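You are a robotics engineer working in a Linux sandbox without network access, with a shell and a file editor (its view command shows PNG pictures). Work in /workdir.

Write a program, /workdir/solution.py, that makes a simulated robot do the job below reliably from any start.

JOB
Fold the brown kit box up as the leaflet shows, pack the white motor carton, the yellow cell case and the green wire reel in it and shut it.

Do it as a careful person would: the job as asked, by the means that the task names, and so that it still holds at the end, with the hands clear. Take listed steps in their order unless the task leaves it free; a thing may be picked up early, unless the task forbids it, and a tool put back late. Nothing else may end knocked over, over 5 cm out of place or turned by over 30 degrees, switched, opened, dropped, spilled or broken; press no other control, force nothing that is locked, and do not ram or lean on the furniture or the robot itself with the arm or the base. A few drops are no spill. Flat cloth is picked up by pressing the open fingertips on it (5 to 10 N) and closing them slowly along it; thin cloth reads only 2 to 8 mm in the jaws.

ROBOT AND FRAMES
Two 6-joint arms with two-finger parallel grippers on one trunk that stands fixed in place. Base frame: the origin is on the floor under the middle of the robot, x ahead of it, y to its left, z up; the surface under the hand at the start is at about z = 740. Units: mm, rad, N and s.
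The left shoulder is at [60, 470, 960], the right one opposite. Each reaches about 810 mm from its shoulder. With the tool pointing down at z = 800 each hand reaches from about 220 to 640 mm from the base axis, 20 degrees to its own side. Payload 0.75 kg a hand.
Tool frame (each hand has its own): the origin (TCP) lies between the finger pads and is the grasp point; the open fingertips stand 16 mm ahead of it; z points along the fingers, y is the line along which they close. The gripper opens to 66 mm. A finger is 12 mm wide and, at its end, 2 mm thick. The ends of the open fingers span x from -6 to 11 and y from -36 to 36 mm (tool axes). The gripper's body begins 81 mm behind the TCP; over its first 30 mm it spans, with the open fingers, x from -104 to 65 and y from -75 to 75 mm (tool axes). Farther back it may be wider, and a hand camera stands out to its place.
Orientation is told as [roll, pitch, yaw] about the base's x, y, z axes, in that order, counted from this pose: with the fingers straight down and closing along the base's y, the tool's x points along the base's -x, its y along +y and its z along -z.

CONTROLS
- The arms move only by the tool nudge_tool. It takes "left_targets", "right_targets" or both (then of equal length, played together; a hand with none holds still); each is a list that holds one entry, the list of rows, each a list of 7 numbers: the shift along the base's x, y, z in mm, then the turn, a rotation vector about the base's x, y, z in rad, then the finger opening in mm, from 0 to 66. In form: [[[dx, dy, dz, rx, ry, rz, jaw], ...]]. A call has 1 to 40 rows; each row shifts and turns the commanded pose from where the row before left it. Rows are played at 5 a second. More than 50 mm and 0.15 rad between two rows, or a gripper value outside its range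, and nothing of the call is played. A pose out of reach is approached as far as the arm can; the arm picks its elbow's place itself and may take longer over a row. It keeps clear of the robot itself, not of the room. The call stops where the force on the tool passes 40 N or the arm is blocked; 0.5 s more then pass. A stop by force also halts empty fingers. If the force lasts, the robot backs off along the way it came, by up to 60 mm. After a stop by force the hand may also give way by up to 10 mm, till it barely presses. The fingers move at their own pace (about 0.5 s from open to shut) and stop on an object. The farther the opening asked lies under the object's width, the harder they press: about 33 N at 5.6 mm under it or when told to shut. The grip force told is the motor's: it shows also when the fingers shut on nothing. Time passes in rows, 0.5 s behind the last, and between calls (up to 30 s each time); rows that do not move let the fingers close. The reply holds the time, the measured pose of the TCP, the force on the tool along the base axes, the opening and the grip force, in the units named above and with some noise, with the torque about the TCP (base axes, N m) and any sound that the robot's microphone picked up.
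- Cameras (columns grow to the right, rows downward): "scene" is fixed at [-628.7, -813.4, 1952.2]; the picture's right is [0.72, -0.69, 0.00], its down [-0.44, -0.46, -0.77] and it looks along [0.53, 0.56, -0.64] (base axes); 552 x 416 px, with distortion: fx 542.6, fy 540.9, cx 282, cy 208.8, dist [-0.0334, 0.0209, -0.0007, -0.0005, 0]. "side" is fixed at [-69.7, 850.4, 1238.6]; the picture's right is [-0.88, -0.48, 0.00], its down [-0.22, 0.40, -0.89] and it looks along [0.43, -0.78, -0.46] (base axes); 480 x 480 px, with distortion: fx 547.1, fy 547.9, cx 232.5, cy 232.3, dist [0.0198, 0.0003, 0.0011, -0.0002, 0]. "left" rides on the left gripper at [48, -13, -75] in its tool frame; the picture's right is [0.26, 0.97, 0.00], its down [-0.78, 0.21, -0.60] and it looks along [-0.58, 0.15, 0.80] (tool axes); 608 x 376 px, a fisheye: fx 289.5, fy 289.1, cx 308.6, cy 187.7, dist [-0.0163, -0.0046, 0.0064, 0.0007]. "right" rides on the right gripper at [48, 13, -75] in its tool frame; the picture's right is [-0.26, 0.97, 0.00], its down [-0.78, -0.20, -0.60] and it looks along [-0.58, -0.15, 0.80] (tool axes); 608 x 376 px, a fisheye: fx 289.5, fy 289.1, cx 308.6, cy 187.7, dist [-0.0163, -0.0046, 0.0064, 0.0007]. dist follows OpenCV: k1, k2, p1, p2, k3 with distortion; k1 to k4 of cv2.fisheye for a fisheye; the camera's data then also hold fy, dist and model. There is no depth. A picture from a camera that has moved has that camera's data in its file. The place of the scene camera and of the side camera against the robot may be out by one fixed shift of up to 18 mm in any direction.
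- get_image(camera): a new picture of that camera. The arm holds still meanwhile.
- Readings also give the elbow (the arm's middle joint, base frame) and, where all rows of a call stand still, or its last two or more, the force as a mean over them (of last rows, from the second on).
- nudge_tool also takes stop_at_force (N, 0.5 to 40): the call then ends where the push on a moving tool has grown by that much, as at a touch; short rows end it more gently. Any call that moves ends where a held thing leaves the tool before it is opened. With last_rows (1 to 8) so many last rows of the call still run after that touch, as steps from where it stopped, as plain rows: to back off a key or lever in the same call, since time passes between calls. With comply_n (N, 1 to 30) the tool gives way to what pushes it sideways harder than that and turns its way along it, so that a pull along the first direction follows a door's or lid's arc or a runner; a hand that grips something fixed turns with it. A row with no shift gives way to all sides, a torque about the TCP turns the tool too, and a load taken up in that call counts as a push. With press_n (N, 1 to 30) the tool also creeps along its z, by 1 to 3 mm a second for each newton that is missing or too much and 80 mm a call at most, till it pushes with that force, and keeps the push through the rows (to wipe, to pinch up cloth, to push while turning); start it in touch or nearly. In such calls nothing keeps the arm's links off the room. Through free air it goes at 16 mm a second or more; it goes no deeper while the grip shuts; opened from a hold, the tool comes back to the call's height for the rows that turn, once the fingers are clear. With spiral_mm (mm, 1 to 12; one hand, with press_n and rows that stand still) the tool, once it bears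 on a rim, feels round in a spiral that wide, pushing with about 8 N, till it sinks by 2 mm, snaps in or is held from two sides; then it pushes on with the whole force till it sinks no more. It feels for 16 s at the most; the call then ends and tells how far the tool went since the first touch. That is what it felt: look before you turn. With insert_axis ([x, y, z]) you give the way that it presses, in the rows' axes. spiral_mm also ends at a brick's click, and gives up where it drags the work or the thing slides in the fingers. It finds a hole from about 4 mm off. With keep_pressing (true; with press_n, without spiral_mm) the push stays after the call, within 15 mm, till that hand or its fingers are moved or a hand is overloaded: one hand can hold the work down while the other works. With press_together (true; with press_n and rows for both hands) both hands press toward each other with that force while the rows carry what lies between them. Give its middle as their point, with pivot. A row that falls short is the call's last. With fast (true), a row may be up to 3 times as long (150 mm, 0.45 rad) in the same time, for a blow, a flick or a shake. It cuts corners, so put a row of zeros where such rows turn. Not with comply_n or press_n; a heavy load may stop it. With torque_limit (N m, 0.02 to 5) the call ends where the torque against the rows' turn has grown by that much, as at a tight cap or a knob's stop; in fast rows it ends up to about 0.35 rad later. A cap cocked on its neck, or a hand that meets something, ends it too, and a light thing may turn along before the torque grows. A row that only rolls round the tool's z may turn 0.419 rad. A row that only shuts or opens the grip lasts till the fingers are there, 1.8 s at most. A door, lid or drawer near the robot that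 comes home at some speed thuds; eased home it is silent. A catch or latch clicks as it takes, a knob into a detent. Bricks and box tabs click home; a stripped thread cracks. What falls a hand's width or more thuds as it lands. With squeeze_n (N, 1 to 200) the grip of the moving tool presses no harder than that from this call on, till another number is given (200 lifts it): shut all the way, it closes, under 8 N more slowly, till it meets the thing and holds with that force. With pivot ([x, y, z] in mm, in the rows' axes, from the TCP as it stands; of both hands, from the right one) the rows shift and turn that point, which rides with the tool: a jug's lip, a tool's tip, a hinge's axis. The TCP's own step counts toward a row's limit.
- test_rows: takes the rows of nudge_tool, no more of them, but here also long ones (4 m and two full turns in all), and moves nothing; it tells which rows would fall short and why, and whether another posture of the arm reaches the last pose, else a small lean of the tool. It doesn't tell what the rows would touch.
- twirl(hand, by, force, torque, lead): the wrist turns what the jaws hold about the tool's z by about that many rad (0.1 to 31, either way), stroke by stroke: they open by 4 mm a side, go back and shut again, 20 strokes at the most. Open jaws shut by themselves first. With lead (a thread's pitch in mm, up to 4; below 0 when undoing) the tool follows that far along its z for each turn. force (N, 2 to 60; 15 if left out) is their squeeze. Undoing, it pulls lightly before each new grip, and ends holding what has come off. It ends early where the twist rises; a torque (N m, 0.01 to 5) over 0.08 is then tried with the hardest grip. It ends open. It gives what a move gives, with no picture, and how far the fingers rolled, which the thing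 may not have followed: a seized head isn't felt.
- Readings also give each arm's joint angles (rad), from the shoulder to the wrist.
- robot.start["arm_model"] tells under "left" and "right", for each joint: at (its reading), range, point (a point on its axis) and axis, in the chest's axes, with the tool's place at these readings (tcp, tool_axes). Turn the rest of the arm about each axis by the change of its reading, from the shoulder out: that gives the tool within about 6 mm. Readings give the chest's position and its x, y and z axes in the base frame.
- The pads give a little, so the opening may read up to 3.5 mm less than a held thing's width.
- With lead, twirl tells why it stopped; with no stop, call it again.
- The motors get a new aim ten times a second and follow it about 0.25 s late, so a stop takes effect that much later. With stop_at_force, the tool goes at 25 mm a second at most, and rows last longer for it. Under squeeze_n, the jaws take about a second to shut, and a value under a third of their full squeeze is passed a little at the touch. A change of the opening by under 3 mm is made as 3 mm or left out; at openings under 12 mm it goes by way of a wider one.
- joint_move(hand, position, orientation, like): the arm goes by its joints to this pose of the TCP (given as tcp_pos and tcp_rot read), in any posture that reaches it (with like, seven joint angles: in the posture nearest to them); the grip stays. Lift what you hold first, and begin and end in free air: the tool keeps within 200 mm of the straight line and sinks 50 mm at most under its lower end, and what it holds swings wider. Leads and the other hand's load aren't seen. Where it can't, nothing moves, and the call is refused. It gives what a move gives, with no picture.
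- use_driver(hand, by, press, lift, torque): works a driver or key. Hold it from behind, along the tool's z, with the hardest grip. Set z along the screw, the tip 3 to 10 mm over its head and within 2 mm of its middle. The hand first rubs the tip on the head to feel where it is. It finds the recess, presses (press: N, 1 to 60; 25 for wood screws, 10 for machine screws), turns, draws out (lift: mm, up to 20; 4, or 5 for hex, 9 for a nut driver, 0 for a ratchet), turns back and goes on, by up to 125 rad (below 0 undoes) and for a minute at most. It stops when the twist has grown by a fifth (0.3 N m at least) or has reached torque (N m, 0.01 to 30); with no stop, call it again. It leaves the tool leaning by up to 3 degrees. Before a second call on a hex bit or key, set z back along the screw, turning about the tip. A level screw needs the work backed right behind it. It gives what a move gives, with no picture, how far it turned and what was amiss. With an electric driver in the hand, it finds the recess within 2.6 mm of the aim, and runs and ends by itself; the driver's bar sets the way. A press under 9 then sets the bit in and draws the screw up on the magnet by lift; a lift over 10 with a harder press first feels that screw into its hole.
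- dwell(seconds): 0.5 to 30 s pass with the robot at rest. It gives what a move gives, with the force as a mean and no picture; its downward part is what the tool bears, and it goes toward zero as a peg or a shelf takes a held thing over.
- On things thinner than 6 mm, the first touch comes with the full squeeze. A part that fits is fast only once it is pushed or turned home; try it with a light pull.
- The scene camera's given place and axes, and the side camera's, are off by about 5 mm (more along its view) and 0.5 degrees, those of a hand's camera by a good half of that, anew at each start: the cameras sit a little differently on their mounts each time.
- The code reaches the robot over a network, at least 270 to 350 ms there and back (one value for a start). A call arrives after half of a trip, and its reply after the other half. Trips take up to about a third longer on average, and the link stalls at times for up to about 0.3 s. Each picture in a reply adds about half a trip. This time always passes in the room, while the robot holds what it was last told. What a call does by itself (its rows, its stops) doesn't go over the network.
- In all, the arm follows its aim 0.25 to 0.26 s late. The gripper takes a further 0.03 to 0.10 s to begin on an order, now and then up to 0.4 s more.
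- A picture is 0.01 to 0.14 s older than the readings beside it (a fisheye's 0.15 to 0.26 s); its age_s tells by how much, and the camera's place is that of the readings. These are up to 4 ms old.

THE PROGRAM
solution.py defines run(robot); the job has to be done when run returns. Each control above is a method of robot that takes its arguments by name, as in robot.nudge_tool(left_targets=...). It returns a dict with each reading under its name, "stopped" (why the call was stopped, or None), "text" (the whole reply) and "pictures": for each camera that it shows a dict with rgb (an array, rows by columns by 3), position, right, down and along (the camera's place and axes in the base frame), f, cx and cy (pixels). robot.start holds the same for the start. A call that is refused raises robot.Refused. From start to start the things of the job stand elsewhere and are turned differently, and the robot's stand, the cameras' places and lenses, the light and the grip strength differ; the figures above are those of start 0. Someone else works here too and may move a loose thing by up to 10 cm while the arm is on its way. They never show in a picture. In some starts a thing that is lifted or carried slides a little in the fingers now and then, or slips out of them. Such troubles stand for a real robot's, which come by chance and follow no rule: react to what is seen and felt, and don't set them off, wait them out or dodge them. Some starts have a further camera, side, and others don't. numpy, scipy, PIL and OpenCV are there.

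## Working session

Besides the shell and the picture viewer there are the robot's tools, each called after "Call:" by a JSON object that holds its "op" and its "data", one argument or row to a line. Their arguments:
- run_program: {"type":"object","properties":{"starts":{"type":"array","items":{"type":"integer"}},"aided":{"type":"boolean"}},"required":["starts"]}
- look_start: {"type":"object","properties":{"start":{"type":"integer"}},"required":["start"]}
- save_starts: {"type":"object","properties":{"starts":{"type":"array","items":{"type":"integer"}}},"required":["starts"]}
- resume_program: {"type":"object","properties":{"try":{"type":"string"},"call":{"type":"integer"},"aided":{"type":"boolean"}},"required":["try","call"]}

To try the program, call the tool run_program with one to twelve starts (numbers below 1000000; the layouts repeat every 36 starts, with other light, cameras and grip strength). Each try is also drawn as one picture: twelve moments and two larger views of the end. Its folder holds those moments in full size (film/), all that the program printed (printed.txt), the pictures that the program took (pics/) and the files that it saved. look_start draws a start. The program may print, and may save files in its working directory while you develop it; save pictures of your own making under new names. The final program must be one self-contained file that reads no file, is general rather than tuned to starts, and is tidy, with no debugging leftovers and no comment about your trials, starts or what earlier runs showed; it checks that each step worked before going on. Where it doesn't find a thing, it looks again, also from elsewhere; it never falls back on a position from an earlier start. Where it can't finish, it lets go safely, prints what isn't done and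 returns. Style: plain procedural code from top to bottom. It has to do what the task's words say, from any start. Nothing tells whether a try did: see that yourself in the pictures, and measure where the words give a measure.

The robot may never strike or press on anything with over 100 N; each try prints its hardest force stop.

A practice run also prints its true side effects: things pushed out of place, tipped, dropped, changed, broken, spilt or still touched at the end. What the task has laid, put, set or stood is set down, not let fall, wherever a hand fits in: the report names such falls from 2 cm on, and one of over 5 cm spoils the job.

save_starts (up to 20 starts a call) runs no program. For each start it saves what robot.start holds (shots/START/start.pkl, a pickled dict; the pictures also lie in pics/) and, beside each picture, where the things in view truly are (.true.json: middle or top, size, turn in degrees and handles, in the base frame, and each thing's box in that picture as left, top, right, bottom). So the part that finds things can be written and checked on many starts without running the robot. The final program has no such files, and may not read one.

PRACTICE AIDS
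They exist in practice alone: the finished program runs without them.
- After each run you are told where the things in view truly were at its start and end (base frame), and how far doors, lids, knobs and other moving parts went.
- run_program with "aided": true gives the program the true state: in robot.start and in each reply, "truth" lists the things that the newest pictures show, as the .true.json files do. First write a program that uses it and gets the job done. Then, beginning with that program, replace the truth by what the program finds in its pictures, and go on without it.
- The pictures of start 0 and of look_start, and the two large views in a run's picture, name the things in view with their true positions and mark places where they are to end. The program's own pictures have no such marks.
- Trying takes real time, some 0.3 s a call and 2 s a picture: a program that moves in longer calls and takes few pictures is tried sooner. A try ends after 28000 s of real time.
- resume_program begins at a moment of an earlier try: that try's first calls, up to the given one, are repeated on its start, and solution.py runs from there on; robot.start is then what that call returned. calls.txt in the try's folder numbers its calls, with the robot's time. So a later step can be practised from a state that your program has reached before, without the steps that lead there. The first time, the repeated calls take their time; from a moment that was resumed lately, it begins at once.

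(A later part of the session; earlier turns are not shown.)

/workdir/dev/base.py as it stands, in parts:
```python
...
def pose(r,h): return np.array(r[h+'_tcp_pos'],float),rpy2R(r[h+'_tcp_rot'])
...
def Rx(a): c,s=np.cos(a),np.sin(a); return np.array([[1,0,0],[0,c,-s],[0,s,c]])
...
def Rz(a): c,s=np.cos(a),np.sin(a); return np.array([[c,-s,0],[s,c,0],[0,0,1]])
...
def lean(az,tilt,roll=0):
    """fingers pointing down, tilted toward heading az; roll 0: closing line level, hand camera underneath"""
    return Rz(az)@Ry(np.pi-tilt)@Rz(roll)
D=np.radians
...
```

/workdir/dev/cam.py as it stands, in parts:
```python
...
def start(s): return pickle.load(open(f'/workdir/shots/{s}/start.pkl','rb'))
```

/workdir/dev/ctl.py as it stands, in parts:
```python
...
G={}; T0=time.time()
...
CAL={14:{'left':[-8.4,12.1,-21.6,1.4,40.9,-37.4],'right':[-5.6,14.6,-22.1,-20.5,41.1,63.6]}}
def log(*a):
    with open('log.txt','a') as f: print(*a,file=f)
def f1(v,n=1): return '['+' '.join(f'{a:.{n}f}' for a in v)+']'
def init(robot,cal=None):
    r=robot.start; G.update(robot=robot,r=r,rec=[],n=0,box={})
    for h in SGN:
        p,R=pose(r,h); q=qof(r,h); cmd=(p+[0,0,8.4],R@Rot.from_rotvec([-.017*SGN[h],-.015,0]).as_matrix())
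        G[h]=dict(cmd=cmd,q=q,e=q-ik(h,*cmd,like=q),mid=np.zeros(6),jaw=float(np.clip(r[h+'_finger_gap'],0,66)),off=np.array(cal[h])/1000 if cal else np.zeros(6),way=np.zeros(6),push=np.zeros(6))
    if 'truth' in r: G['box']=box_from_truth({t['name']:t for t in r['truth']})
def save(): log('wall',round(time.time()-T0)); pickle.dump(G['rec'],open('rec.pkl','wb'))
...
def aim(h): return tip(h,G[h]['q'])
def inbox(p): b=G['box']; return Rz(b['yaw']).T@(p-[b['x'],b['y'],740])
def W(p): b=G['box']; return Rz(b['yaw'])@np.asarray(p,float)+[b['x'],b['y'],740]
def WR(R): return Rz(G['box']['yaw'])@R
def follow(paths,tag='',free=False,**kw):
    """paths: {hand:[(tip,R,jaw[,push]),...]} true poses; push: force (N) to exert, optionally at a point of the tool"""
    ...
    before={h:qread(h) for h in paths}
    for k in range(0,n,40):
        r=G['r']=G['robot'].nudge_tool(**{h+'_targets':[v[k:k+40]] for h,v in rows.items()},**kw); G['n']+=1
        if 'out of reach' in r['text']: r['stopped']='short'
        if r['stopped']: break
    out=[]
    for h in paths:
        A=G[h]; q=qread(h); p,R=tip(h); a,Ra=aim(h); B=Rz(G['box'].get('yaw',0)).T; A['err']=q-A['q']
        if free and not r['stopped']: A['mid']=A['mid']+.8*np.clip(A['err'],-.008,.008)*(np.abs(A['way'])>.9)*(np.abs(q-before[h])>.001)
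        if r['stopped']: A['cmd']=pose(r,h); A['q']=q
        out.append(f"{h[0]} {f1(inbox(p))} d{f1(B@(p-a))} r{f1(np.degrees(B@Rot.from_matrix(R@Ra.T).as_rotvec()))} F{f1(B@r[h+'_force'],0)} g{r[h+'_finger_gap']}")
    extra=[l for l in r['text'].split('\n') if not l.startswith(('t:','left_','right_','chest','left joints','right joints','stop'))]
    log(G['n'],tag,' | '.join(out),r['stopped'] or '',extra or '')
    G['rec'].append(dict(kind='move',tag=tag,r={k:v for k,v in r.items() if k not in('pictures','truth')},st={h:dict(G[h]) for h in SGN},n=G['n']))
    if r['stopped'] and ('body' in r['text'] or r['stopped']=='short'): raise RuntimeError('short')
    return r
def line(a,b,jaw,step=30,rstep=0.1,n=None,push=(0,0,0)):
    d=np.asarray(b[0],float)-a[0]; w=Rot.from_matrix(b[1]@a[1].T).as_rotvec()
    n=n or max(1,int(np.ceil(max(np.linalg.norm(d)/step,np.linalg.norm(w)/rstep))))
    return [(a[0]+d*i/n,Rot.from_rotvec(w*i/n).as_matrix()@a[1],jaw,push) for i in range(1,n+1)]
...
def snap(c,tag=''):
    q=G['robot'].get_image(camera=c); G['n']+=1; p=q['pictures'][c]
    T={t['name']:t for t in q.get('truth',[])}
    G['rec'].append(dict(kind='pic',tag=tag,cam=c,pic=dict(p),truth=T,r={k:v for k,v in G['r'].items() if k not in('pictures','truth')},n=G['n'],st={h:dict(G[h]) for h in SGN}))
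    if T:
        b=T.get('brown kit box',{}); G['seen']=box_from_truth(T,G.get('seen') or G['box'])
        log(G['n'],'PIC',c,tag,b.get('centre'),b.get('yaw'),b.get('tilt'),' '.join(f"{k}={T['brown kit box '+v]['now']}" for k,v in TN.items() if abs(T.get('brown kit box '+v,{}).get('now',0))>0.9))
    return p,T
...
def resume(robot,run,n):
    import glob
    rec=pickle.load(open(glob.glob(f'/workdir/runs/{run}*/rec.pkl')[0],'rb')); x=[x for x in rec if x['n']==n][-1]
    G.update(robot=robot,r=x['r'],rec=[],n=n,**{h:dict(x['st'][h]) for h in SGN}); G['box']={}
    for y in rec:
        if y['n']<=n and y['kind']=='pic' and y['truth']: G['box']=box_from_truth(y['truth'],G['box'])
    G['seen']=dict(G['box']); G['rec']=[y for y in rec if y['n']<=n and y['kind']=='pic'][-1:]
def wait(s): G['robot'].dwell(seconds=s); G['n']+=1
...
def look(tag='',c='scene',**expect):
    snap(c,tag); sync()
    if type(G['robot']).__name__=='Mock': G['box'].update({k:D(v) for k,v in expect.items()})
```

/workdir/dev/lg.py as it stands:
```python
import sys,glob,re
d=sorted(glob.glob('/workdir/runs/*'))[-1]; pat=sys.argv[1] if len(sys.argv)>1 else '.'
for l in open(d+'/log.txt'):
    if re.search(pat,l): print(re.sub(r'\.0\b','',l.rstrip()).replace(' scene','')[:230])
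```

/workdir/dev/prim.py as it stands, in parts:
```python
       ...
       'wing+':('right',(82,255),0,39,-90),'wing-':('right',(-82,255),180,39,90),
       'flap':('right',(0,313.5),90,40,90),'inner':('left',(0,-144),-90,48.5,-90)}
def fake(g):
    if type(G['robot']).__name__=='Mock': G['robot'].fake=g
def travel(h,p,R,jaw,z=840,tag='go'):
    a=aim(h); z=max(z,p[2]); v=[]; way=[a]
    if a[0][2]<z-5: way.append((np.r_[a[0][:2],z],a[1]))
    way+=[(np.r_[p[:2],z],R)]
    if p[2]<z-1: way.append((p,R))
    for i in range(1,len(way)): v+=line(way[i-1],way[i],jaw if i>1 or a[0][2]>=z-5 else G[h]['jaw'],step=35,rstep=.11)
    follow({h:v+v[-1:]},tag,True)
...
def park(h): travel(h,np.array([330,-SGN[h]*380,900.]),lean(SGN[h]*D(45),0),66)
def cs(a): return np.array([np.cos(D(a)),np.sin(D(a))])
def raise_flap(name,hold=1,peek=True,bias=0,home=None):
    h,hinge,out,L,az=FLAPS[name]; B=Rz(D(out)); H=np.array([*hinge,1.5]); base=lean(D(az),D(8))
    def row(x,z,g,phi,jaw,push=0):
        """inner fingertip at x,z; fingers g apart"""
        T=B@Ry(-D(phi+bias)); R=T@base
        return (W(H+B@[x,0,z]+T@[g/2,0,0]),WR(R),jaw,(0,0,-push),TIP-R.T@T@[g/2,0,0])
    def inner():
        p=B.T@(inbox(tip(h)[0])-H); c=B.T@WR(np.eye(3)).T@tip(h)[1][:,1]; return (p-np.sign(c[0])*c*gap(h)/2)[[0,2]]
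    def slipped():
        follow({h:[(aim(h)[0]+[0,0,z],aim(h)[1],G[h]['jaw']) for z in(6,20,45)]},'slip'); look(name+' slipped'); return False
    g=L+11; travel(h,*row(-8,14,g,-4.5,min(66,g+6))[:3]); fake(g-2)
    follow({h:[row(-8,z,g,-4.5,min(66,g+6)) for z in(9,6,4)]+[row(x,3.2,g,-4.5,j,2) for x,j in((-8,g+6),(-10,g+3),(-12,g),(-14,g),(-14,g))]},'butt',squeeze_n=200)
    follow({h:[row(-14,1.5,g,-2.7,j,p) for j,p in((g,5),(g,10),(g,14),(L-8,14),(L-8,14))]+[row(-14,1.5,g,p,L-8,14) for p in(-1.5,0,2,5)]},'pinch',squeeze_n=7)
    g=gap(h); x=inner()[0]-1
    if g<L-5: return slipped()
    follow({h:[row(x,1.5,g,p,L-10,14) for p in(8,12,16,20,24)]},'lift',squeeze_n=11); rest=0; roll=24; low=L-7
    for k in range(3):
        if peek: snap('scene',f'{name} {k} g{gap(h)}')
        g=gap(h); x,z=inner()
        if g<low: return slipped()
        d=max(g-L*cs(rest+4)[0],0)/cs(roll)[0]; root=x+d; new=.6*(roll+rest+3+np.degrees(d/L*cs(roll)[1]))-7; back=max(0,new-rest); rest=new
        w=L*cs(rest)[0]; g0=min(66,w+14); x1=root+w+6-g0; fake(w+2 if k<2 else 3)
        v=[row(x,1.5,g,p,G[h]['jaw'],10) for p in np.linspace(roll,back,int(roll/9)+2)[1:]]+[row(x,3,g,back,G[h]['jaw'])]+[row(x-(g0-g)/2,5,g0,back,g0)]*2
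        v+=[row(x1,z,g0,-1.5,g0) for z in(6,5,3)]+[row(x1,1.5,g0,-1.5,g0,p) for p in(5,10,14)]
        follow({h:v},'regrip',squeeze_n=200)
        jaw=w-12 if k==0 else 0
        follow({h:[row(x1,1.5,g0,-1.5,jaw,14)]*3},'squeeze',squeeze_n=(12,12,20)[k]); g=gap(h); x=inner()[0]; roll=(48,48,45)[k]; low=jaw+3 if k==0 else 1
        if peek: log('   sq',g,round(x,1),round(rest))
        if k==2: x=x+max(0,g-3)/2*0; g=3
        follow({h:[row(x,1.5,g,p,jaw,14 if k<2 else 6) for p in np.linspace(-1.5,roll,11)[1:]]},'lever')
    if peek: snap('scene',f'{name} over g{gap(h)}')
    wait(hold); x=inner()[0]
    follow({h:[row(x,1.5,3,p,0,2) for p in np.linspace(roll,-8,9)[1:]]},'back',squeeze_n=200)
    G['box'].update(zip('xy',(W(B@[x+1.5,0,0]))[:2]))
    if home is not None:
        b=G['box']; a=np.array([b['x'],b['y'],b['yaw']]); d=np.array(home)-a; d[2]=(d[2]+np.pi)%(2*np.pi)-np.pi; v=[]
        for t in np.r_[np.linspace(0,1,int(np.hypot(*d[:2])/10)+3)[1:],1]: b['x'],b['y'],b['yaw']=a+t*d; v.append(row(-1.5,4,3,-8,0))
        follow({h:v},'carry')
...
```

Call:
{"op": "resume_program", "data": {
  "try": "018_start14",
  "call": 7,
  "aided": true
}}

```text
start 14: the program ran to its end; ended at 337 s after 115 calls; force stops 0; side effects: none; picture: runs/029_start14/film.png
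truly, at the start (base frame, mm): brown kit box middle [398.0, -18.0, 741.0], turned 173.0 degrees; white motor carton middle [512.0, 276.0, 755.0], turned -154.0 degrees; brown kit box inside top [398.0, -20.0, 743.0], turned 173.0 degrees; yellow cell case middle [334.0, -409.0, 751.0], turned -22.0 degrees; green wire reel middle [361.0, 366.0, 754.0], turned 20.0 degrees; brown kit box back wall middle [385.0, -133.0, 741.0], turned to -0.0 degrees (shut 90.0, open 0.0); brown kit box right back ear middle [274.0, -120.0, 741.0], turned to 0.0 degrees (shut 90.0, open 0.0); brown kit box right front ear middle [301.0, 111.0, 741.0], turned to -0.0 degrees (shut 90.0, open 0.0); brown kit box inner wall middle [418.0, 153.0, 741.0], turned to 0.0 degrees (shut 90.0, open 0.0); brown kit box wall top middle [415.0, 125.0, 741.0], turned to -0.0 degrees (shut 90.0, open 0.0); brown kit box front wall middle [411.0, 98.0, 741.0], turned to -0.0 degrees (shut 90.0, open 0.0); brown kit box lid middle [372.0, -244.0, 741.0], turned to 0.0 degrees (shut 90.0, open 0.0); brown kit box right lid wing middle [271.0, -235.0, 741.0], turned to 0.0 degrees (shut 90.0, open 0.0); brown kit box right side middle [288.0, -5.0, 741.0], turned to 0.0 degrees (shut 90.0, open 0.0); brown kit box left back ear middle [495.0, -146.0, 741.0], turned to 0.0 degrees (shut 90.0, open 0.0); brown kit box left lid wing middle [472.0, -259.0, 741.0], turned to 0.0 degrees (shut 90.0, open 0.0)
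truly, at the end (base frame, mm): brown kit box middle [406.0, 65.0, 742.0], turned 178.0 degrees; white motor carton middle [535.0, 282.0, 755.0], turned -154.0 degrees; brown kit box inside top [406.0, 63.0, 743.0], turned 178.0 degrees; yellow cell case middle [334.0, -409.0, 751.0], turned -22.0 degrees; green wire reel middle [361.0, 366.0, 754.0], turned 20.0 degrees; brown kit box lid flap middle [397.0, -269.0, 742.0], turned to 0.1 degrees (shut 90.0, open 0.0); brown kit box lid middle [399.0, -162.0, 741.0], turned to 0.0 degrees (shut 90.0, open 0.0); brown kit box left lid wing middle [488.0, -168.0, 760.0], turned to 71.0 degrees (shut 90.0, open 0.0); brown kit box right lid wing middle [311.0, -163.0, 760.0], turned to 71.8 degrees (shut 90.0, open 0.0); brown kit box back wall middle [402.0, -51.0, 742.0], turned to -0.0 degrees (shut 90.0, open 0.0); brown kit box left back ear middle [497.0, -53.0, 765.0], turned to 0.1 degrees (shut 90.0, open 0.0); brown kit box right back ear middle [308.0, -48.0, 765.0], turned to 0.0 degrees (shut 90.0, open 0.0); brown kit box inner wall middle [410.0, 236.0, 742.0], turned to 0.0 degrees (shut 90.0, open 0.0); brown kit box right front ear middle [314.0, 185.0, 764.0], turned to -0.5 degrees (shut 90.0, open 0.0); brown kit box wall top middle [409.0, 209.0, 742.0], turned to -0.0 degrees (shut 90.0, open 0.0); brown kit box front wall middle [409.0, 181.0, 742.0], turned to 0.1 degrees (shut 90.0, open 0.0)
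truly, parts that move: brown kit box back wall turns from 90 (shut) to 0 (open) degrees: -0 at the start, -1.7 to 0.2 on the way, -0 at the end; brown kit box right back ear turns from 90 (shut) to 0 (open) degrees: 0 at the start, 0 to 0 on the way, 0 at the end; brown kit box right front ear turns from 90 (shut) to 0 (open) degrees: -0 at the start, -0.6 to 0.1 on the way, -0.5 at the end; brown kit box inner wall turns from 90 (shut) to 0 (open) degrees: 0 at the start, 0 to 0.1 on the way, 0 at the end; brown kit box wall top turns from 90 (shut) to 0 (open) degrees: -0 at the start, -0 to 0.2 on the way, -0 at the end; brown kit box front wall turns from 90 (shut) to 0 (open) degrees: -0 at the start, -0 to 1.3 on the way, 0.1 at the end; brown kit box lid turns from 90 (shut) to 0 (open) degrees: 0 at the start, -1.7 to 0.2 on the way, 0 at the end; brown kit box right lid wing turns from 90 (shut) to 0 (open) degrees: 0 at the start, 0 to 128.6 on the way, 71.8 at the end
```

```bash
cd /workdir; python dev/lg.py 'PIC|sq |stop|wall|force|reach' | sed -E 's/(side\+|side-|wing\+|wing-|flap) (.*[0-9]) .*\1=([0-9.]+).*/\1 \2 A=\3/' | cut -c1-110 | head -60
```

```text
14 PIC  [396, 74, 742] -180 0
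19 PIC side+ 0 g55.5 [397, 74, 741] -179 0 A=31.6
   sq 45.2 -2.5 11
23 PIC side+ 1 g45.2 [402, 73, 741] -179 0 A=56.2
   sq 41.4 -7 30
27 PIC side+ 2 g38 [405, 71, 741] -178 0 A=78.9
   sq 11.4 2.2 42
31 PIC side+ over g2.7 [393, 64, 743] -179 1 A=127.2
36 PIC side+ rest [397, 65, 742] 180 0 A=71.3
41 PIC side- 0 g52.1 [394, 65, 741] -179 0 side+=71.1 A=8.2
   sq 58.5 -11.8 10
45 PIC side- 1 g45.2 [390, 64, 741] -178 0 side+=70.7 A=52.2
   sq 43.7 -15.2 30
49 PIC side- 2 g38.8 [383, 67, 741] -178 0 side+=70.7 A=75.3
   sq 3 -5.4 41
53 PIC side- over g3 [392, 71, 744] -180 1 side+=70.3 A=126.5
58 PIC side- rest [396, 79, 742] -180 0 side+=70.3 A=70.8
64 PIC wing+ 0 g45.2 [398, 81, 742] -179 0 side+=70.3 A=31.5
   sq 38.4 -8.2 12
68 PIC wing+ 1 g38.4 [399, 81, 742] -178 0 side+=70.2 A=58.6
   sq 34.2 -12.3 31
72 PIC wing+ 2 g31.9 [403, 83, 742] -178 0 side+=70.2 A=79
   sq 6.1 -2.5 43
76 PIC wing+ over g2.7 [403, 82, 742] 179 0 side+=70.1 A=128.3
81 PIC wing+ rest [400, 78, 741] 179 0 A=72.1
86 PIC wing- 0 g28.9 [401, 78, 742] 179 0 wing+=72 A=4
88 PIC wing- slipped [401, 78, 742] 179 0 wing+=72 A=4
93 PIC wing- 0 g38.4 [399, 78, 742] 179 0 wing+=72 A=30.2
   sq 42.2 -6.1 9
97 PIC wing- 1 g36.9 [401, 78, 742] 178 0 wing+=71.9 A=62.1
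   sq 38 -7 29
101 PIC wing- 2 g27.7 [400, 75, 742] 179 0 wing+=71.9 A=85.6
102 regrip r [-92.5 252.9 8.8] d[-0.3 -2.1 6.8] r[0.3 13.3 0.4] F[2 2 -1] g2.3 stopped in row 7 (right hand): 
   sq 2.3 11.5 41
105 PIC wing- over g2.7 [413, 71, 744] 180 1 side-=70 wing+=71.8 A=126.6
110 PIC wing- rest [407, 74, 742] 179 0 wing+=71.8 A=71.1
115 PIC flap slipped [407, 71, 742] 179 0 wing+=71.8 wing-=71
120 PIC flap 0 g29.3 [405, 65, 742] 178 0 wing+=71.8 wing-=71
122 PIC flap slipped [406, 65, 742] 178 0 wing+=71.8 wing-=71
wall 153
```

```bash
cd /workdir; python dev/lg.py '^(1[5-8]|3[7-9]|40|8[2-5]|89|9[0-2]|11[1-36-9]|30|102) ' | cut -c1-175
```

```text
15 go l [107.5 -56.7 13.1] d[-0.9 -1.7 -0] r[0 -0.1 -0.1] F[-1 2 4] g65.7
16 butt l [107 -56.4 0.8] d[4.6 -1.4 -1.5] r[-0.8 -0.5 -0.2] F[10 -9 8] g61.2
17 pinch l [104.7 -55.7 4.4] d[2.3 -0.7 -1.2] r[-0.6 -0.5 -0.3] F[9 -8 20] g58.9
18 lift l [102.1 -56.3 13.1] d[0.8 -1.3 -1.9] r[-0.6 0.2 -0.8] F[7 -6 18] g55.5
30 lever l [89.6 -55 3.4] d[-0.2 -0 -0.6] r[-0.6 0.8 -0.7] F[10 -6 8] g2.7
37 go l [-111.7 -55.4 15.3] d[-3.3 -0.4 2.2] r[0.1 0.2 -0] F[-2 2 3] g66.1
38 butt l [-103.1 -54.8 2] d[-0.7 0.2 -0.4] r[-0.2 0.3 -0] F[-14 9 -4] g60.4
39 pinch l [-104.1 -54.2 4.7] d[-1.8 0.8 -1] r[-0.2 0.8 -0.1] F[-12 8 10] g56.6
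40 lift l [-101.8 -54.4 13.8] d[-1 0.6 -0.7] r[0.4 -0.3 0.3] F[-11 8 8] g52.1
82 go r [-99.7 254.4 15.5] d[-0.8 -0.6 2] r[-0.4 0.5 -0.1] F[-2 -2 2] g55.9
83 butt r [-94.9 254.8 1.4] d[-2 -0.2 -1.3] r[0.1 0.2 -0.2] F[-11 -5 -3] g50.2
84 pinch r [-94.5 254.1 4.2] d[-1.6 -0.9 -1] r[0.1 0.2 -0.2] F[-9 -4 12] g49
85 lift r [-87.6 253.4 8.4] d[3.9 -1.6 -4.5] r[0.3 -0.7 -0.6] F[-0 -5 13] g28.9
89 go r [-100.7 256.2 13.1] d[-1.8 1.2 0] r[-0.2 0.2 -0.1] F[-2 -1 3] g56.2
90 butt r [-94.8 255.4 2] d[-1.9 0.4 -0.3] r[0.5 0.1 -0.3] F[-13 -5 -3] g50.5
91 pinch r [-96.9 254.9 3.5] d[-4 -0.1 -1.2] r[0.2 0.3 -0.1] F[-12 -5 11] g44.5
92 lift r [-96.6 254.5 10.8] d[-2.3 -0.5 -0.9] r[0 -0.2 -0.6] F[-8 -6 9] g38.4
102 regrip r [-92.5 252.9 8.8] d[-0.3 -2.1 6.8] r[0.3 13.3 0.4] F[2 2 -1] g2.3 stopped in row 7 (right hand): the held thing left the tool; the commanded pose is now the measu
111 go r [-5.6 327.1 24.5] d[-5.6 -3.8 11] r[1.7 0.5 -0.5] F[-1 -1 4] g57
112 butt r [-4.4 325.4 7.9] d[-4.4 0.5 5.2] r[1.7 0.1 -0.8] F[5 5 3] g51.3
113 pinch r [-1 325.6 4.2] d[-1 0.7 -1] r[1.7 -0.6 -0.6] F[4 2 7] g33.8
116 go r [-4.6 330.7 19.2] d[-4.6 -0.2 6.2] r[1.5 0.3 -0.7] F[-0 -1 4] g57
117 butt r [-3.2 329.5 3.9] d[-3.2 4.6 1.6] r[1.7 -0.3 -0.9] F[6 4 3] g50.9
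118 pinch r [-1.9 328.7 4.7] d[-1.9 3.8 -0.1] r[1.8 -0.6 -1.4] F[6 5 13] g49.8
119 lift r [1.4 327.6 8.8] d[1.4 1.8 -3.9] r[1.5 -1.1 -0.9] F[5 4 7] g29.3
```

```bash
cd /workdir; python - <<'E'
s=open('dev/ctl.py').read()
s=s.replace("        if free and not r['stopped']: A['mid']","        if free and not r['stopped'] and A.pop('lost',0): A['cmd']=(A['cmd'][0]+p-a,R@Ra.T@A['cmd'][1])\n        elif free and not r['stopped']: A['mid']")
s=s.replace("        if r['stopped']: A['cmd']=pose(r,h); A['q']=q\n        out.append(f\"{h[0]} {f1(inbox(p))} d{f1(B@(p-a))}","        if r['stopped']: A['cmd']=pose(r,h); A['q']=q; A['lost']=True\n        out.append(f\"{h[0]} {f1(inbox(p))} d{f1(B@(p-a))}")
open('dev/ctl.py','w').write(s)
s=open('dev/prim.py').read()
s=s.replace("    a=aim(h); z=max(z,p[2]); v=[]; way=[a]","    if G[h].get('lost'): a=aim(h); follow({h:line(a,(a[0]+[0,0,30],a[1]),G[h]['jaw'],n=2)},'refind',True)\n    a=aim(h); z=max(z,p[2]); v=[]; way=[a]")
s=s.replace("def raise_flap(name,hold=1,peek=True,bias=0,home=None):","def raise_flap(name,hold=1,peek=False,bias=0,home=None):")
s=s.replace("base=lean(D(az),D(8))\n    def row(x,z,g,phi,jaw,push=0):","base=lean(D(az),D(8 if name=='side-' else 5))\n    def row(x,z,g,phi,jaw,push=0):")
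s=s.replace("follow({h:[row(-14,1.5,g,-2.7,j,p) for","t=-np.degrees(3/g)-.3\n    follow({h:[row(-14,1.5,g,t,j,p) for").replace("for p in(-1.5,0,2,5)]},'pinch'","for p in(-2,-.5,2,5)]},'pinch'").replace("-4.5","-5")
s=s.replace("v=[row(x,1.5,g,p,G[h]['jaw'],10) for p in np.linspace(roll,back,int(roll/9)+2)[1:]]+[row(x,3,g,back,G[h]['jaw'])]","v=[row(x,1.5,g,p,g+3,10) for p in np.linspace(roll,back,int(roll/9)+2)[1:]]+[row(x,3,g,back,g+3)]")
s=s.replace("        if k==2: x=x+max(0,g-3)/2*0; g=3\n","        if k==2 and name=='inner': G['box'].update(zip('xy',(W(B@[x+2,0,0]))[:2])); return True\n        if k==2: g=3\n")
s=s.replace("np.linspace(-1.5,roll,11)[1:]]},'lever')","np.linspace(-1.5,roll,11)[1:]]},'lever',**(dict(squeeze_n=200) if k==2 else {}))")
s=s.replace("'inner':('left',(0,-144),-90,48.5,-90)","'inner':('left',(0,-147.4),-90,45.1,-90)")
s+='''
def pin(h,at,R,force=10):
    fake(0); travel(h,W([*at,25]),WR(R),0); follow({h:[(W([*at,z]),WR(R),0,(0,0,-f)) for z,f in((14,0),(7,0),(3,0),(3,4),(3,8),(3,force),(3,force))]},'pin',squeeze_n=200)
def lift(h,dz=60,jaw=None):
    p,R=aim(h); follow({h:[(p+[0,0,z],R,G[h]['jaw'] if jaw is None else jaw) for z in(0,6,dz/3+4,dz*2/3+2,dz)]},'up')
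def fold_ear(name,top=155,hold=2,r=42,z=30):
    sx=1 if name[-1]=='+' else -1; sy=-1 if name[0]=='f' else 1; h='left' if sy<0 else 'right'; H=np.array([86.5*sx,88*sy,0]); fake(3)
    if sy>0: r-=3
    def row(a,jaw,z=z,out=0,push=0):
        T=Rz(D(a)*sx*sy); return (W(H+T@[sx*out,sy*r,z]),WR(T@lean(D(90*sy*sx),0)),jaw,(0,0,-push))
    t=G['box']['side'+name[-1]]; out=38/np.tan(t)
    travel(h,*row(0,40,70,out)[:3]); follow({h:[row(0,40,zz,out) for zz in(55,42,z,z)]+[row(0,j,z,out*k) for j,k in((20,.8),(0,.5),(0,.2),(0,0))]},'take',squeeze_n=200)
    follow({h:[row(a,0) for a in np.r_[np.linspace(0,top,20)[1:],top]]},'turn'); snap('scene',name); wait(hold)
    follow({h:[row(a,0) for a in np.linspace(top,88,9)[1:]]+[row(88,24)]*2+[row(88,24,zz) for zz in(45,65,90)]},'back'); look(name+' rest',**{name:85})
def roll_front():
    h='left'; base=lean(D(180),D(5)); fake(3)
    def at(u,z,phi,jaw,push=0,g=0):
        T=Rx(-D(phi)); return (W([0,-91.5+u,1.5+z]+T@[0,-g/2,0]),WR(T@base),jaw,(0,0,-push))
    d=lambda a:np.array([-np.cos(D(a)),np.sin(D(a))])
    hold=lambda b,a,jaw=0,push=0:at(*(49*d(b)+6.9*d(b+(a-b)*.3)+3*d(a)),a-90,jaw,push)
    follow({h:[hold(b,90+b/9,push=max(0,b-60)/10) for b in np.r_[np.linspace(0,92,17),92]]},'front up',squeeze_n=200); snap('scene','front up'); wait(5)
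    follow({h:[hold(b,88+(b-45)/4) for b in np.linspace(92,48,8)[1:]]+[hold(48,88,30)]*2},'front back'); lift(h,70); look('front rest',front=47,inner=40); fake(0)
    a=at(-52,60,-20,45,g=45); travel(h,a[0],a[1],45,z=850)
    follow({h:[at(u,z,-20,45,g=45) for u,z in((-45,56),(-35,56),(-25,57),(-15,58),(-5,60),(5,61),(13,60),(20,58))]},'sweep'); snap('scene','sweep')
    follow({h:[at(u,z,p,g,5,g=g) for u,z,p,g in((26,54,-20,42),(30,48,-20,39),(31,42,-18,39),(31,36,-15,36),(30,30,-12,36),(30,25,-8,33),(30,25,-8,33))]},'fork'); snap('scene','fork'); snap(h)
    follow({h:[at(u,z,p,j,3,g=g) for u,z,p,g,j in((26,21,-5,28,27),(21,18,-2,23,21),(16,16,0,18,15),(12,15,0,13,9),(8.4,15,0,10,0),(8.4,15,0,10,0),(8.4,15,0,10,0))]},'clamp'); snap('scene','clamp'); snap(h)
    follow({h:[at(3.5,z,0,30) for z in(15,15,15,35,60,90)]},'off'); look('rolled')
'''
open('dev/prim.py','w').write(s)
E
cat > solution.py <<'E'
import sys; sys.path.insert(0,'/workdir/dev')
from prim import *
def run(robot):
    resume(robot,'029',110) if robot.start['t']>0 else init(robot,CAL[14])
    try: main()
    except RuntimeError as e: log('stop',e); print(e)
    finally: save()
def main():
    G['right']['lost']=True; G['right']['mid']*=0
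    any(raise_flap('flap',bias=t,home=(392,45,np.pi)) for t in(0,-1))
    pin('right',(0,225),lean(D(-100),D(10),D(-90)),8)
    for n in('fear+','fear-'): fold_ear(n)
    lift('right'); pin('left',(0,-165),lean(D(100),D(10),D(90)),8)
    for n in('bear+','bear-'): fold_ear(n)
    lift('left'); park('right'); look()
    any(raise_flap('inner',bias=t) for t in(0,-1))
    pin('right',(0,35),lean(D(-90),D(35),D(-90)),14)
    roll_front()
E
python dev/mock.py 14 029 110 | tail -12
```

```text
call 8 {'right rail low'} [ 0.8  0.9  1.5 -0.5  1.4  1. ]
call 11 {'right rail low'} [ 0.8  0.9  1.5 -0.5  1.3  1. ]
call 14 {'right rail low'} [ 0.8  0.9  1.6 -0.5  1.3  1.1]
go: right joint limit [ 0.84  0.4   1.73  0.1   0.96 -3.06] at [ 341.87 -131.    840.  ]
ok 38 calls 70.00000000000001
```

```bash
cd /workdir; ls; ls dev; wc -l dev/*.py solution.py; cat solution.py
```

```text
dev
geo.py
m.png
m2.png
pics
runs
shots
solution.py
start0
summ.py
__pycache__
base.py
boxm.py
cam.py
coll.py
ctl.py
e1.py
flatfit.py
lg.py
mock.py
prim.py
rob.py
sheet.py
   55 dev/base.py
   58 dev/boxm.py
   30 dev/cam.py
   21 dev/coll.py
  107 dev/ctl.py
   22 dev/e1.py
   57 dev/flatfit.py
    4 dev/lg.py
   40 dev/mock.py
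   95 dev/prim.py
   44 dev/rob.py
   14 dev/sheet.py
   18 solution.py
  565 total
import sys; sys.path.insert(0,'/workdir/dev')
from prim import *
def run(robot):
    resume(robot,'029',110) if robot.start['t']>0 else init(robot,CAL[14])
    try: main()
    except RuntimeError as e: log('stop',e); print(e)
    finally: save()
def main():
    G['right']['lost']=True; G['right']['mid']*=0
    any(raise_flap('flap',bias=t,home=(392,45,np.pi)) for t in(0,-1))
    pin('right',(0,225),lean(D(-100),D(10),D(-90)),8)
    for n in('fear+','fear-'): fold_ear(n)
    lift('right'); pin('left',(0,-165),lean(D(100),D(10),D(90)),8)
    for n in('bear+','bear-'): fold_ear(n)
    lift('left'); park('right'); look()
    any(raise_flap('inner',bias=t) for t in(0,-1))
    pin('right',(0,35),lean(D(-90),D(35),D(-90)),14)
    roll_front()
```

```bash
cd /workdir/dev; cat base.py; cat ctl.py
```

```text
import numpy as np, cv2, time, os, sys, pickle
from scipy.spatial.transform import Rotation as Rot
np.set_printoptions(precision=2,suppress=True,linewidth=160)
R0=np.diag([-1.,1.,-1.])
def rpy2R(r): return Rot.from_euler('xyz',r).as_matrix()@R0
def R2rpy(R): return Rot.from_matrix(R@R0).as_euler('xyz')
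def unit(v): v=np.asarray(v,float); return v/np.linalg.norm(v)
def frame(z,y=None,x=None):
    z=unit(z)
    if y is not None:
        y=np.asarray(y,float); y=unit(y-z*(y@z)); x=np.cross(y,z)
    else:
        x=np.asarray(x,float); x=unit(x-z*(x@z)); y=np.cross(z,x)
    return np.column_stack([x,y,z])
def pose(r,h): return np.array(r[h+'_tcp_pos'],float),rpy2R(r[h+'_tcp_rot'])
def rows_to(p0,Ra,p1,Rb,jaw,step=30,rstep=0.12,n=None):
    d=np.asarray(p1,float)-p0; w=Rot.from_matrix(Rb@Ra.T).as_rotvec()
    n=n or max(1,int(np.ceil(max(np.linalg.norm(d)/step,np.linalg.norm(w)/rstep))))
    return [[*map(float,d/n),*map(float,w/n),float(jaw)] for _ in range(n)]
SGN={'left':-1,'right':1}
QLO=np.array([-3.05433,-1.81514,0.03491,-3.05433,-1.8326,-3.05433]); QHI=np.array([3.05433,1.22173,3.10669,3.05433,2.19911,3.05433])
def Rx(a): c,s=np.cos(a),np.sin(a); return np.array([[1,0,0],[0,c,-s],[0,s,c]])
def Ry(a): c,s=np.cos(a),np.sin(a); return np.array([[c,0,s],[0,1,0],[-s,0,c]])
def Rz(a): c,s=np.cos(a),np.sin(a); return np.array([[c,-s,0],[s,c,0],[0,0,1]])
def shoulder(h): return np.array([60.,-470.*SGN[h],960.])
def fk(h,q,full=False):
    s=SGN[h]; A=Rz(s*q[0]); B=A@Ry(q[1]); C=B@Ry(q[2]); D=C@Rz(s*q[3]); E=D@Ry(q[4]); F=E@Rz(s*q[5])
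    S=shoulder(h); e=S+B@[60,0,300]; w=e+C@[0,0,300]; p=w+F@[0,0,199.7]
    if full: return p,F,[S,S,e,w,w,w],[s*A[:,2],A[:,1],A[:,1],s*C[:,2],D[:,1],s*F[:,2]]
    return p,F
def ik(h,p,R,like=None):
    s=SGN[h]; w=np.asarray(p,float)-199.7*R[:,2]-shoulder(h)
    q1=np.arctan2(w[1],w[0]); rho=np.hypot(w[0],w[1]); d=np.linalg.norm(w); a=np.hypot(60,300)
    c=(d*d+a*a-300**2)/(2*d*a); c2=(d*d-a*a-300**2)/(2*a*300)
    if abs(c)>1 or abs(c2)>1: return None
    off=np.arctan2(60,300); q2=np.arctan2(rho,w[2])-np.arccos(c)-off; q3=np.arccos(c2)+off
    M=(Rz(q1)@Ry(q2+q3)).T@R
    q5=np.arccos(np.clip(M[2,2],-1,1)); q4=np.arctan2(M[1,2],M[0,2]); q6=np.arctan2(M[2,1],-M[2,0])
    q=np.array([s*q1,q2,q3,s*q4,q5,s*q6])
    if like is not None:
        wr=lambda x:(x+np.pi)%(2*np.pi)-np.pi
        alt=np.array([q[0],q2,q3,wr(q[3]+np.pi),-q5,wr(q[5]+np.pi)])
        if np.abs(alt-like).sum()<np.abs(q-like).sum(): q=alt
    return q
def qof(r,h): return np.delete(np.array(r[h+'_joint angles'],float),2)
def lean(az,tilt,roll=0):
    """fingers pointing down, tilted toward heading az; roll 0: closing line level, hand camera underneath"""
    return Rz(az)@Ry(np.pi-tilt)@Rz(roll)
D=np.radians
def jac(h,q):
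    p,R,P,A=fk(h,q,True)
    return np.array([np.r_[np.cross(a,(p-o)/1000),a] for o,a in zip(P,A)]).T
def grav(h,q):
    p,R,P,A=fk(h,q,True); c=[(P[1]+P[2])/2,(P[2]+P[3])/2,P[3]+R[:,2]*110-R[:,0]*12]; m=[.8,.9,1.1]; first=[1,2,5]
    return np.array([sum(np.cross(c[k]-P[j],[0,0,-9.81*m[k]])@A[j]/1000 for k in range(3) if j<=first[k]) for j in range(6)])
from boxm import *
G={}; T0=time.time()
BAND=np.array([3,23,9,1.5,5,3.5])/1000; SAG=np.array([0,3.1,1.0,10,6,5])/1000
STIFF=np.array([130,200,600,36,100,25.])
FIRM=.8
TIP=np.array([3.,0,16])
CAL={14:{'left':[-8.4,12.1,-21.6,1.4,40.9,-37.4],'right':[-5.6,14.6,-22.1,-20.5,41.1,63.6]}}
def log(*a):
    with open('log.txt','a') as f: print(*a,file=f)
def f1(v,n=1): return '['+' '.join(f'{a:.{n}f}' for a in v)+']'
def init(robot,cal=None):
    r=robot.start; G.update(robot=robot,r=r,rec=[],n=0,box={})
    for h in SGN:
        p,R=pose(r,h); q=qof(r,h); cmd=(p+[0,0,8.4],R@Rot.from_rotvec([-.017*SGN[h],-.015,0]).as_matrix())
        G[h]=dict(cmd=cmd,q=q,e=q-ik(h,*cmd,like=q),mid=np.zeros(6),jaw=float(np.clip(r[h+'_finger_gap'],0,66)),off=np.array(cal[h])/1000 if cal else np.zeros(6),way=np.zeros(6),push=np.zeros(6))
    if 'truth' in r: G['box']=box_from_truth({t['name']:t for t in r['truth']})
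def save(): log('wall',round(time.time()-T0)); pickle.dump(G['rec'],open('rec.pkl','wb'))
def qread(h): return ik(h,*pose(G['r'],h),like=qof(G['r'],h))
def tip(h,q=None):
    p,R=fk(h,(qread(h) if q is None else q)+G[h]['off']); return p+R@TIP,R
def aim(h): return tip(h,G[h]['q'])
def inbox(p): b=G['box']; return Rz(b['yaw']).T@(p-[b['x'],b['y'],740])
def W(p): b=G['box']; return Rz(b['yaw'])@np.asarray(p,float)+[b['x'],b['y'],740]
def WR(R): return Rz(G['box']['yaw'])@R
def follow(paths,tag='',free=False,**kw):
    """paths: {hand:[(tip,R,jaw[,push]),...]} true poses; push: force (N) to exert, optionally at a point of the tool"""
    n=max(len(v) for v in paths.values()); rows={}
    for h,v in paths.items():
        A=G[h]; rows[h]=[]
        for row in (v+[v[-1]]*n)[:n]:
            p,R,j=row[:3]; push=np.asarray(row[3],float) if len(row)>3 else np.zeros(3)
            q=ik(h,p-R@TIP,R,like=A['q']+A['off'])
            if q is None: raise RuntimeError(f'{tag}: {h} cannot reach {p}')
            if ((q-A['off']<QLO+.01)|(q-A['off']>QHI-.03)).any(): raise RuntimeError(f'{tag}: {h} joint limit {q} at {p}')
            q=q-A['off']; at=R@(row[4] if len(row)>4 else TIP)/1000; J=jac(h,q+A['off']); wrench=lambda f:J.T@np.r_[f,np.cross(at,f)]
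            dq=q-A['q']+.25*wrench(push-A.get('f',0))/STIFF; A['f']=push
            w=np.clip(np.abs(dq)/.0015,0,1); A['way']=(1-w)*A['way']+w*np.sign(dq); A['q']=q
            if push[2]<-9: push=push+[0,0,FIRM*min(0,A['way'][1])*STIFF[1]*BAND[1]/np.hypot(*(p-shoulder(h))[:2])*1000]
            tau=wrench(push)
            qc=q-(A['mid']+SAG*grav(h,q)-BAND*A['way'])+tau/STIFF; pc,Rc=fk(h,qc); p0,Ra=A['cmd']
            d=pc-p0; d*=min(1,49/(np.linalg.norm(d)+1e-9)); w=Rot.from_matrix(Rc@Ra.T).as_rotvec(); w*=min(1,.148/(np.linalg.norm(w)+1e-9))
            rows[h].append([*map(float,d),*map(float,w),float(j)]); A['cmd']=(p0+d,Rot.from_rotvec(w).as_matrix()@Ra); A['jaw']=j
    before={h:qread(h) for h in paths}
    for k in range(0,n,40):
        r=G['r']=G['robot'].nudge_tool(**{h+'_targets':[v[k:k+40]] for h,v in rows.items()},**kw); G['n']+=1
        if 'out of reach' in r['text']: r['stopped']='short'
        if r['stopped']: break
    out=[]
    for h in paths:
        A=G[h]; q=qread(h); p,R=tip(h); a,Ra=aim(h); B=Rz(G['box'].get('yaw',0)).T; A['err']=q-A['q']
        if free and not r['stopped'] and A.pop('lost',0): A['cmd']=(A['cmd'][0]+p-a,R@Ra.T@A['cmd'][1])
        elif free and not r['stopped']: A['mid']=A['mid']+.8*np.clip(A['err'],-.008,.008)*(np.abs(A['way'])>.9)*(np.abs(q-before[h])>.001)
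        if r['stopped']: A['cmd']=pose(r,h); A['q']=q; A['lost']=True
        out.append(f"{h[0]} {f1(inbox(p))} d{f1(B@(p-a))} r{f1(np.degrees(B@Rot.from_matrix(R@Ra.T).as_rotvec()))} F{f1(B@r[h+'_force'],0)} g{r[h+'_finger_gap']}")
    extra=[l for l in r['text'].split('\n') if not l.startswith(('t:','left_','right_','chest','left joints','right joints','stop'))]
    log(G['n'],tag,' | '.join(out),r['stopped'] or '',extra or '')
    G['rec'].append(dict(kind='move',tag=tag,r={k:v for k,v in r.items() if k not in('pictures','truth')},st={h:dict(G[h]) for h in SGN},n=G['n']))
    if r['stopped'] and ('body' in r['text'] or r['stopped']=='short'): raise RuntimeError('short')
    return r
def line(a,b,jaw,step=30,rstep=0.1,n=None,push=(0,0,0)):
    d=np.asarray(b[0],float)-a[0]; w=Rot.from_matrix(b[1]@a[1].T).as_rotvec()
    n=n or max(1,int(np.ceil(max(np.linalg.norm(d)/step,np.linalg.norm(w)/rstep))))
    return [(a[0]+d*i/n,Rot.from_rotvec(w*i/n).as_matrix()@a[1],jaw,push) for i in range(1,n+1)]
def go(h,p=None,R=None,jaw=None,tag='',step=30,hold=1,push=(0,0,0),free=False,**kw):
    a=aim(h); p=a[0] if p is None else np.array(p,float); R=a[1] if R is None else R
    jaw=G[h]['jaw'] if jaw is None else jaw; v=line(a,(p,R),jaw,step,push=push)
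    return follow({h:v+v[-1:]*hold},tag,free,**kw)
def snap(c,tag=''):
    q=G['robot'].get_image(camera=c); G['n']+=1; p=q['pictures'][c]
    T={t['name']:t for t in q.get('truth',[])}
    G['rec'].append(dict(kind='pic',tag=tag,cam=c,pic=dict(p),truth=T,r={k:v for k,v in G['r'].items() if k not in('pictures','truth')},n=G['n'],st={h:dict(G[h]) for h in SGN}))
    if T:
        b=T.get('brown kit box',{}); G['seen']=box_from_truth(T,G.get('seen') or G['box'])
        log(G['n'],'PIC',c,tag,b.get('centre'),b.get('yaw'),b.get('tilt'),' '.join(f"{k}={T['brown kit box '+v]['now']}" for k,v in TN.items() if abs(T.get('brown kit box '+v,{}).get('now',0))>0.9))
    return p,T
def sync():
    if type(G['robot']).__name__!='Mock': G['box']=dict(G['seen'])
def raw(moves,tag='',**kw):
    """moves: {hand:[(shift in box frame,jaw[,rotvec in box frame]),...]} plain rows, no compensation"""
    B=Rz(G['box']['yaw']); rows={}
    for h,v in moves.items():
        A=G[h]; rows[h]=[]
        for m in v:
            d=B@np.asarray(m[0],float); w=B@np.asarray(m[2] if len(m)>2 else (0,0,0),float); rows[h].append([*map(float,d),*map(float,w),float(m[1])]); A['jaw']=m[1]
            T=Rot.from_rotvec(w).as_matrix(); A['cmd']=(A['cmd'][0]+d,T@A['cmd'][1]); p,R=fk(h,A['q']); A['q']=ik(h,p+d,T@R,like=A['q'])
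    r=G['r']=G['robot'].nudge_tool(**{h+'_targets':[v] for h,v in rows.items()},**kw); G['n']+=1; out=[]
    for h in moves:
        A=G[h]; p,R=tip(h); a,Ra=aim(h)
        if r['stopped']: A['cmd']=pose(r,h); A['q']=qread(h)
        out.append(f"{h[0]} {f1(inbox(p))} d{f1(B.T@(p-a))} r{f1(np.degrees(B.T@Rot.from_matrix(R@Ra.T).as_rotvec()))} F{f1(B.T@r[h+'_force'],0)} g{r[h+'_finger_gap']}/{r[h+'_gripper_force']}")
    extra=[l for l in r['text'].split('\n') if not l.startswith(('t:','left_','right_','chest','left joints','right joints','stop'))]
    log(G['n'],tag,' | '.join(out),r['stopped'] or '',extra or '')
    G['rec'].append(dict(kind='move',tag=tag,r={k:v for k,v in r.items() if k not in('pictures','truth')},st={h:dict(G[h]) for h in SGN},n=G['n']))
    return r

def resume(robot,run,n):
    import glob
    rec=pickle.load(open(glob.glob(f'/workdir/runs/{run}*/rec.pkl')[0],'rb')); x=[x for x in rec if x['n']==n][-1]
    G.update(robot=robot,r=x['r'],rec=[],n=n,**{h:dict(x['st'][h]) for h in SGN}); G['box']={}
    for y in rec:
        if y['n']<=n and y['kind']=='pic' and y['truth']: G['box']=box_from_truth(y['truth'],G['box'])
    G['seen']=dict(G['box']); G['rec']=[y for y in rec if y['n']<=n and y['kind']=='pic'][-1:]
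def wait(s): G['robot'].dwell(seconds=s); G['n']+=1
def gap(h): return float(np.clip(G['r'][h+'_finger_gap'],0,66))
def look(tag='',c='scene',**expect):
    snap(c,tag); sync()
    if type(G['robot']).__name__=='Mock': G['box'].update({k:D(v) for k,v in expect.items()})
```

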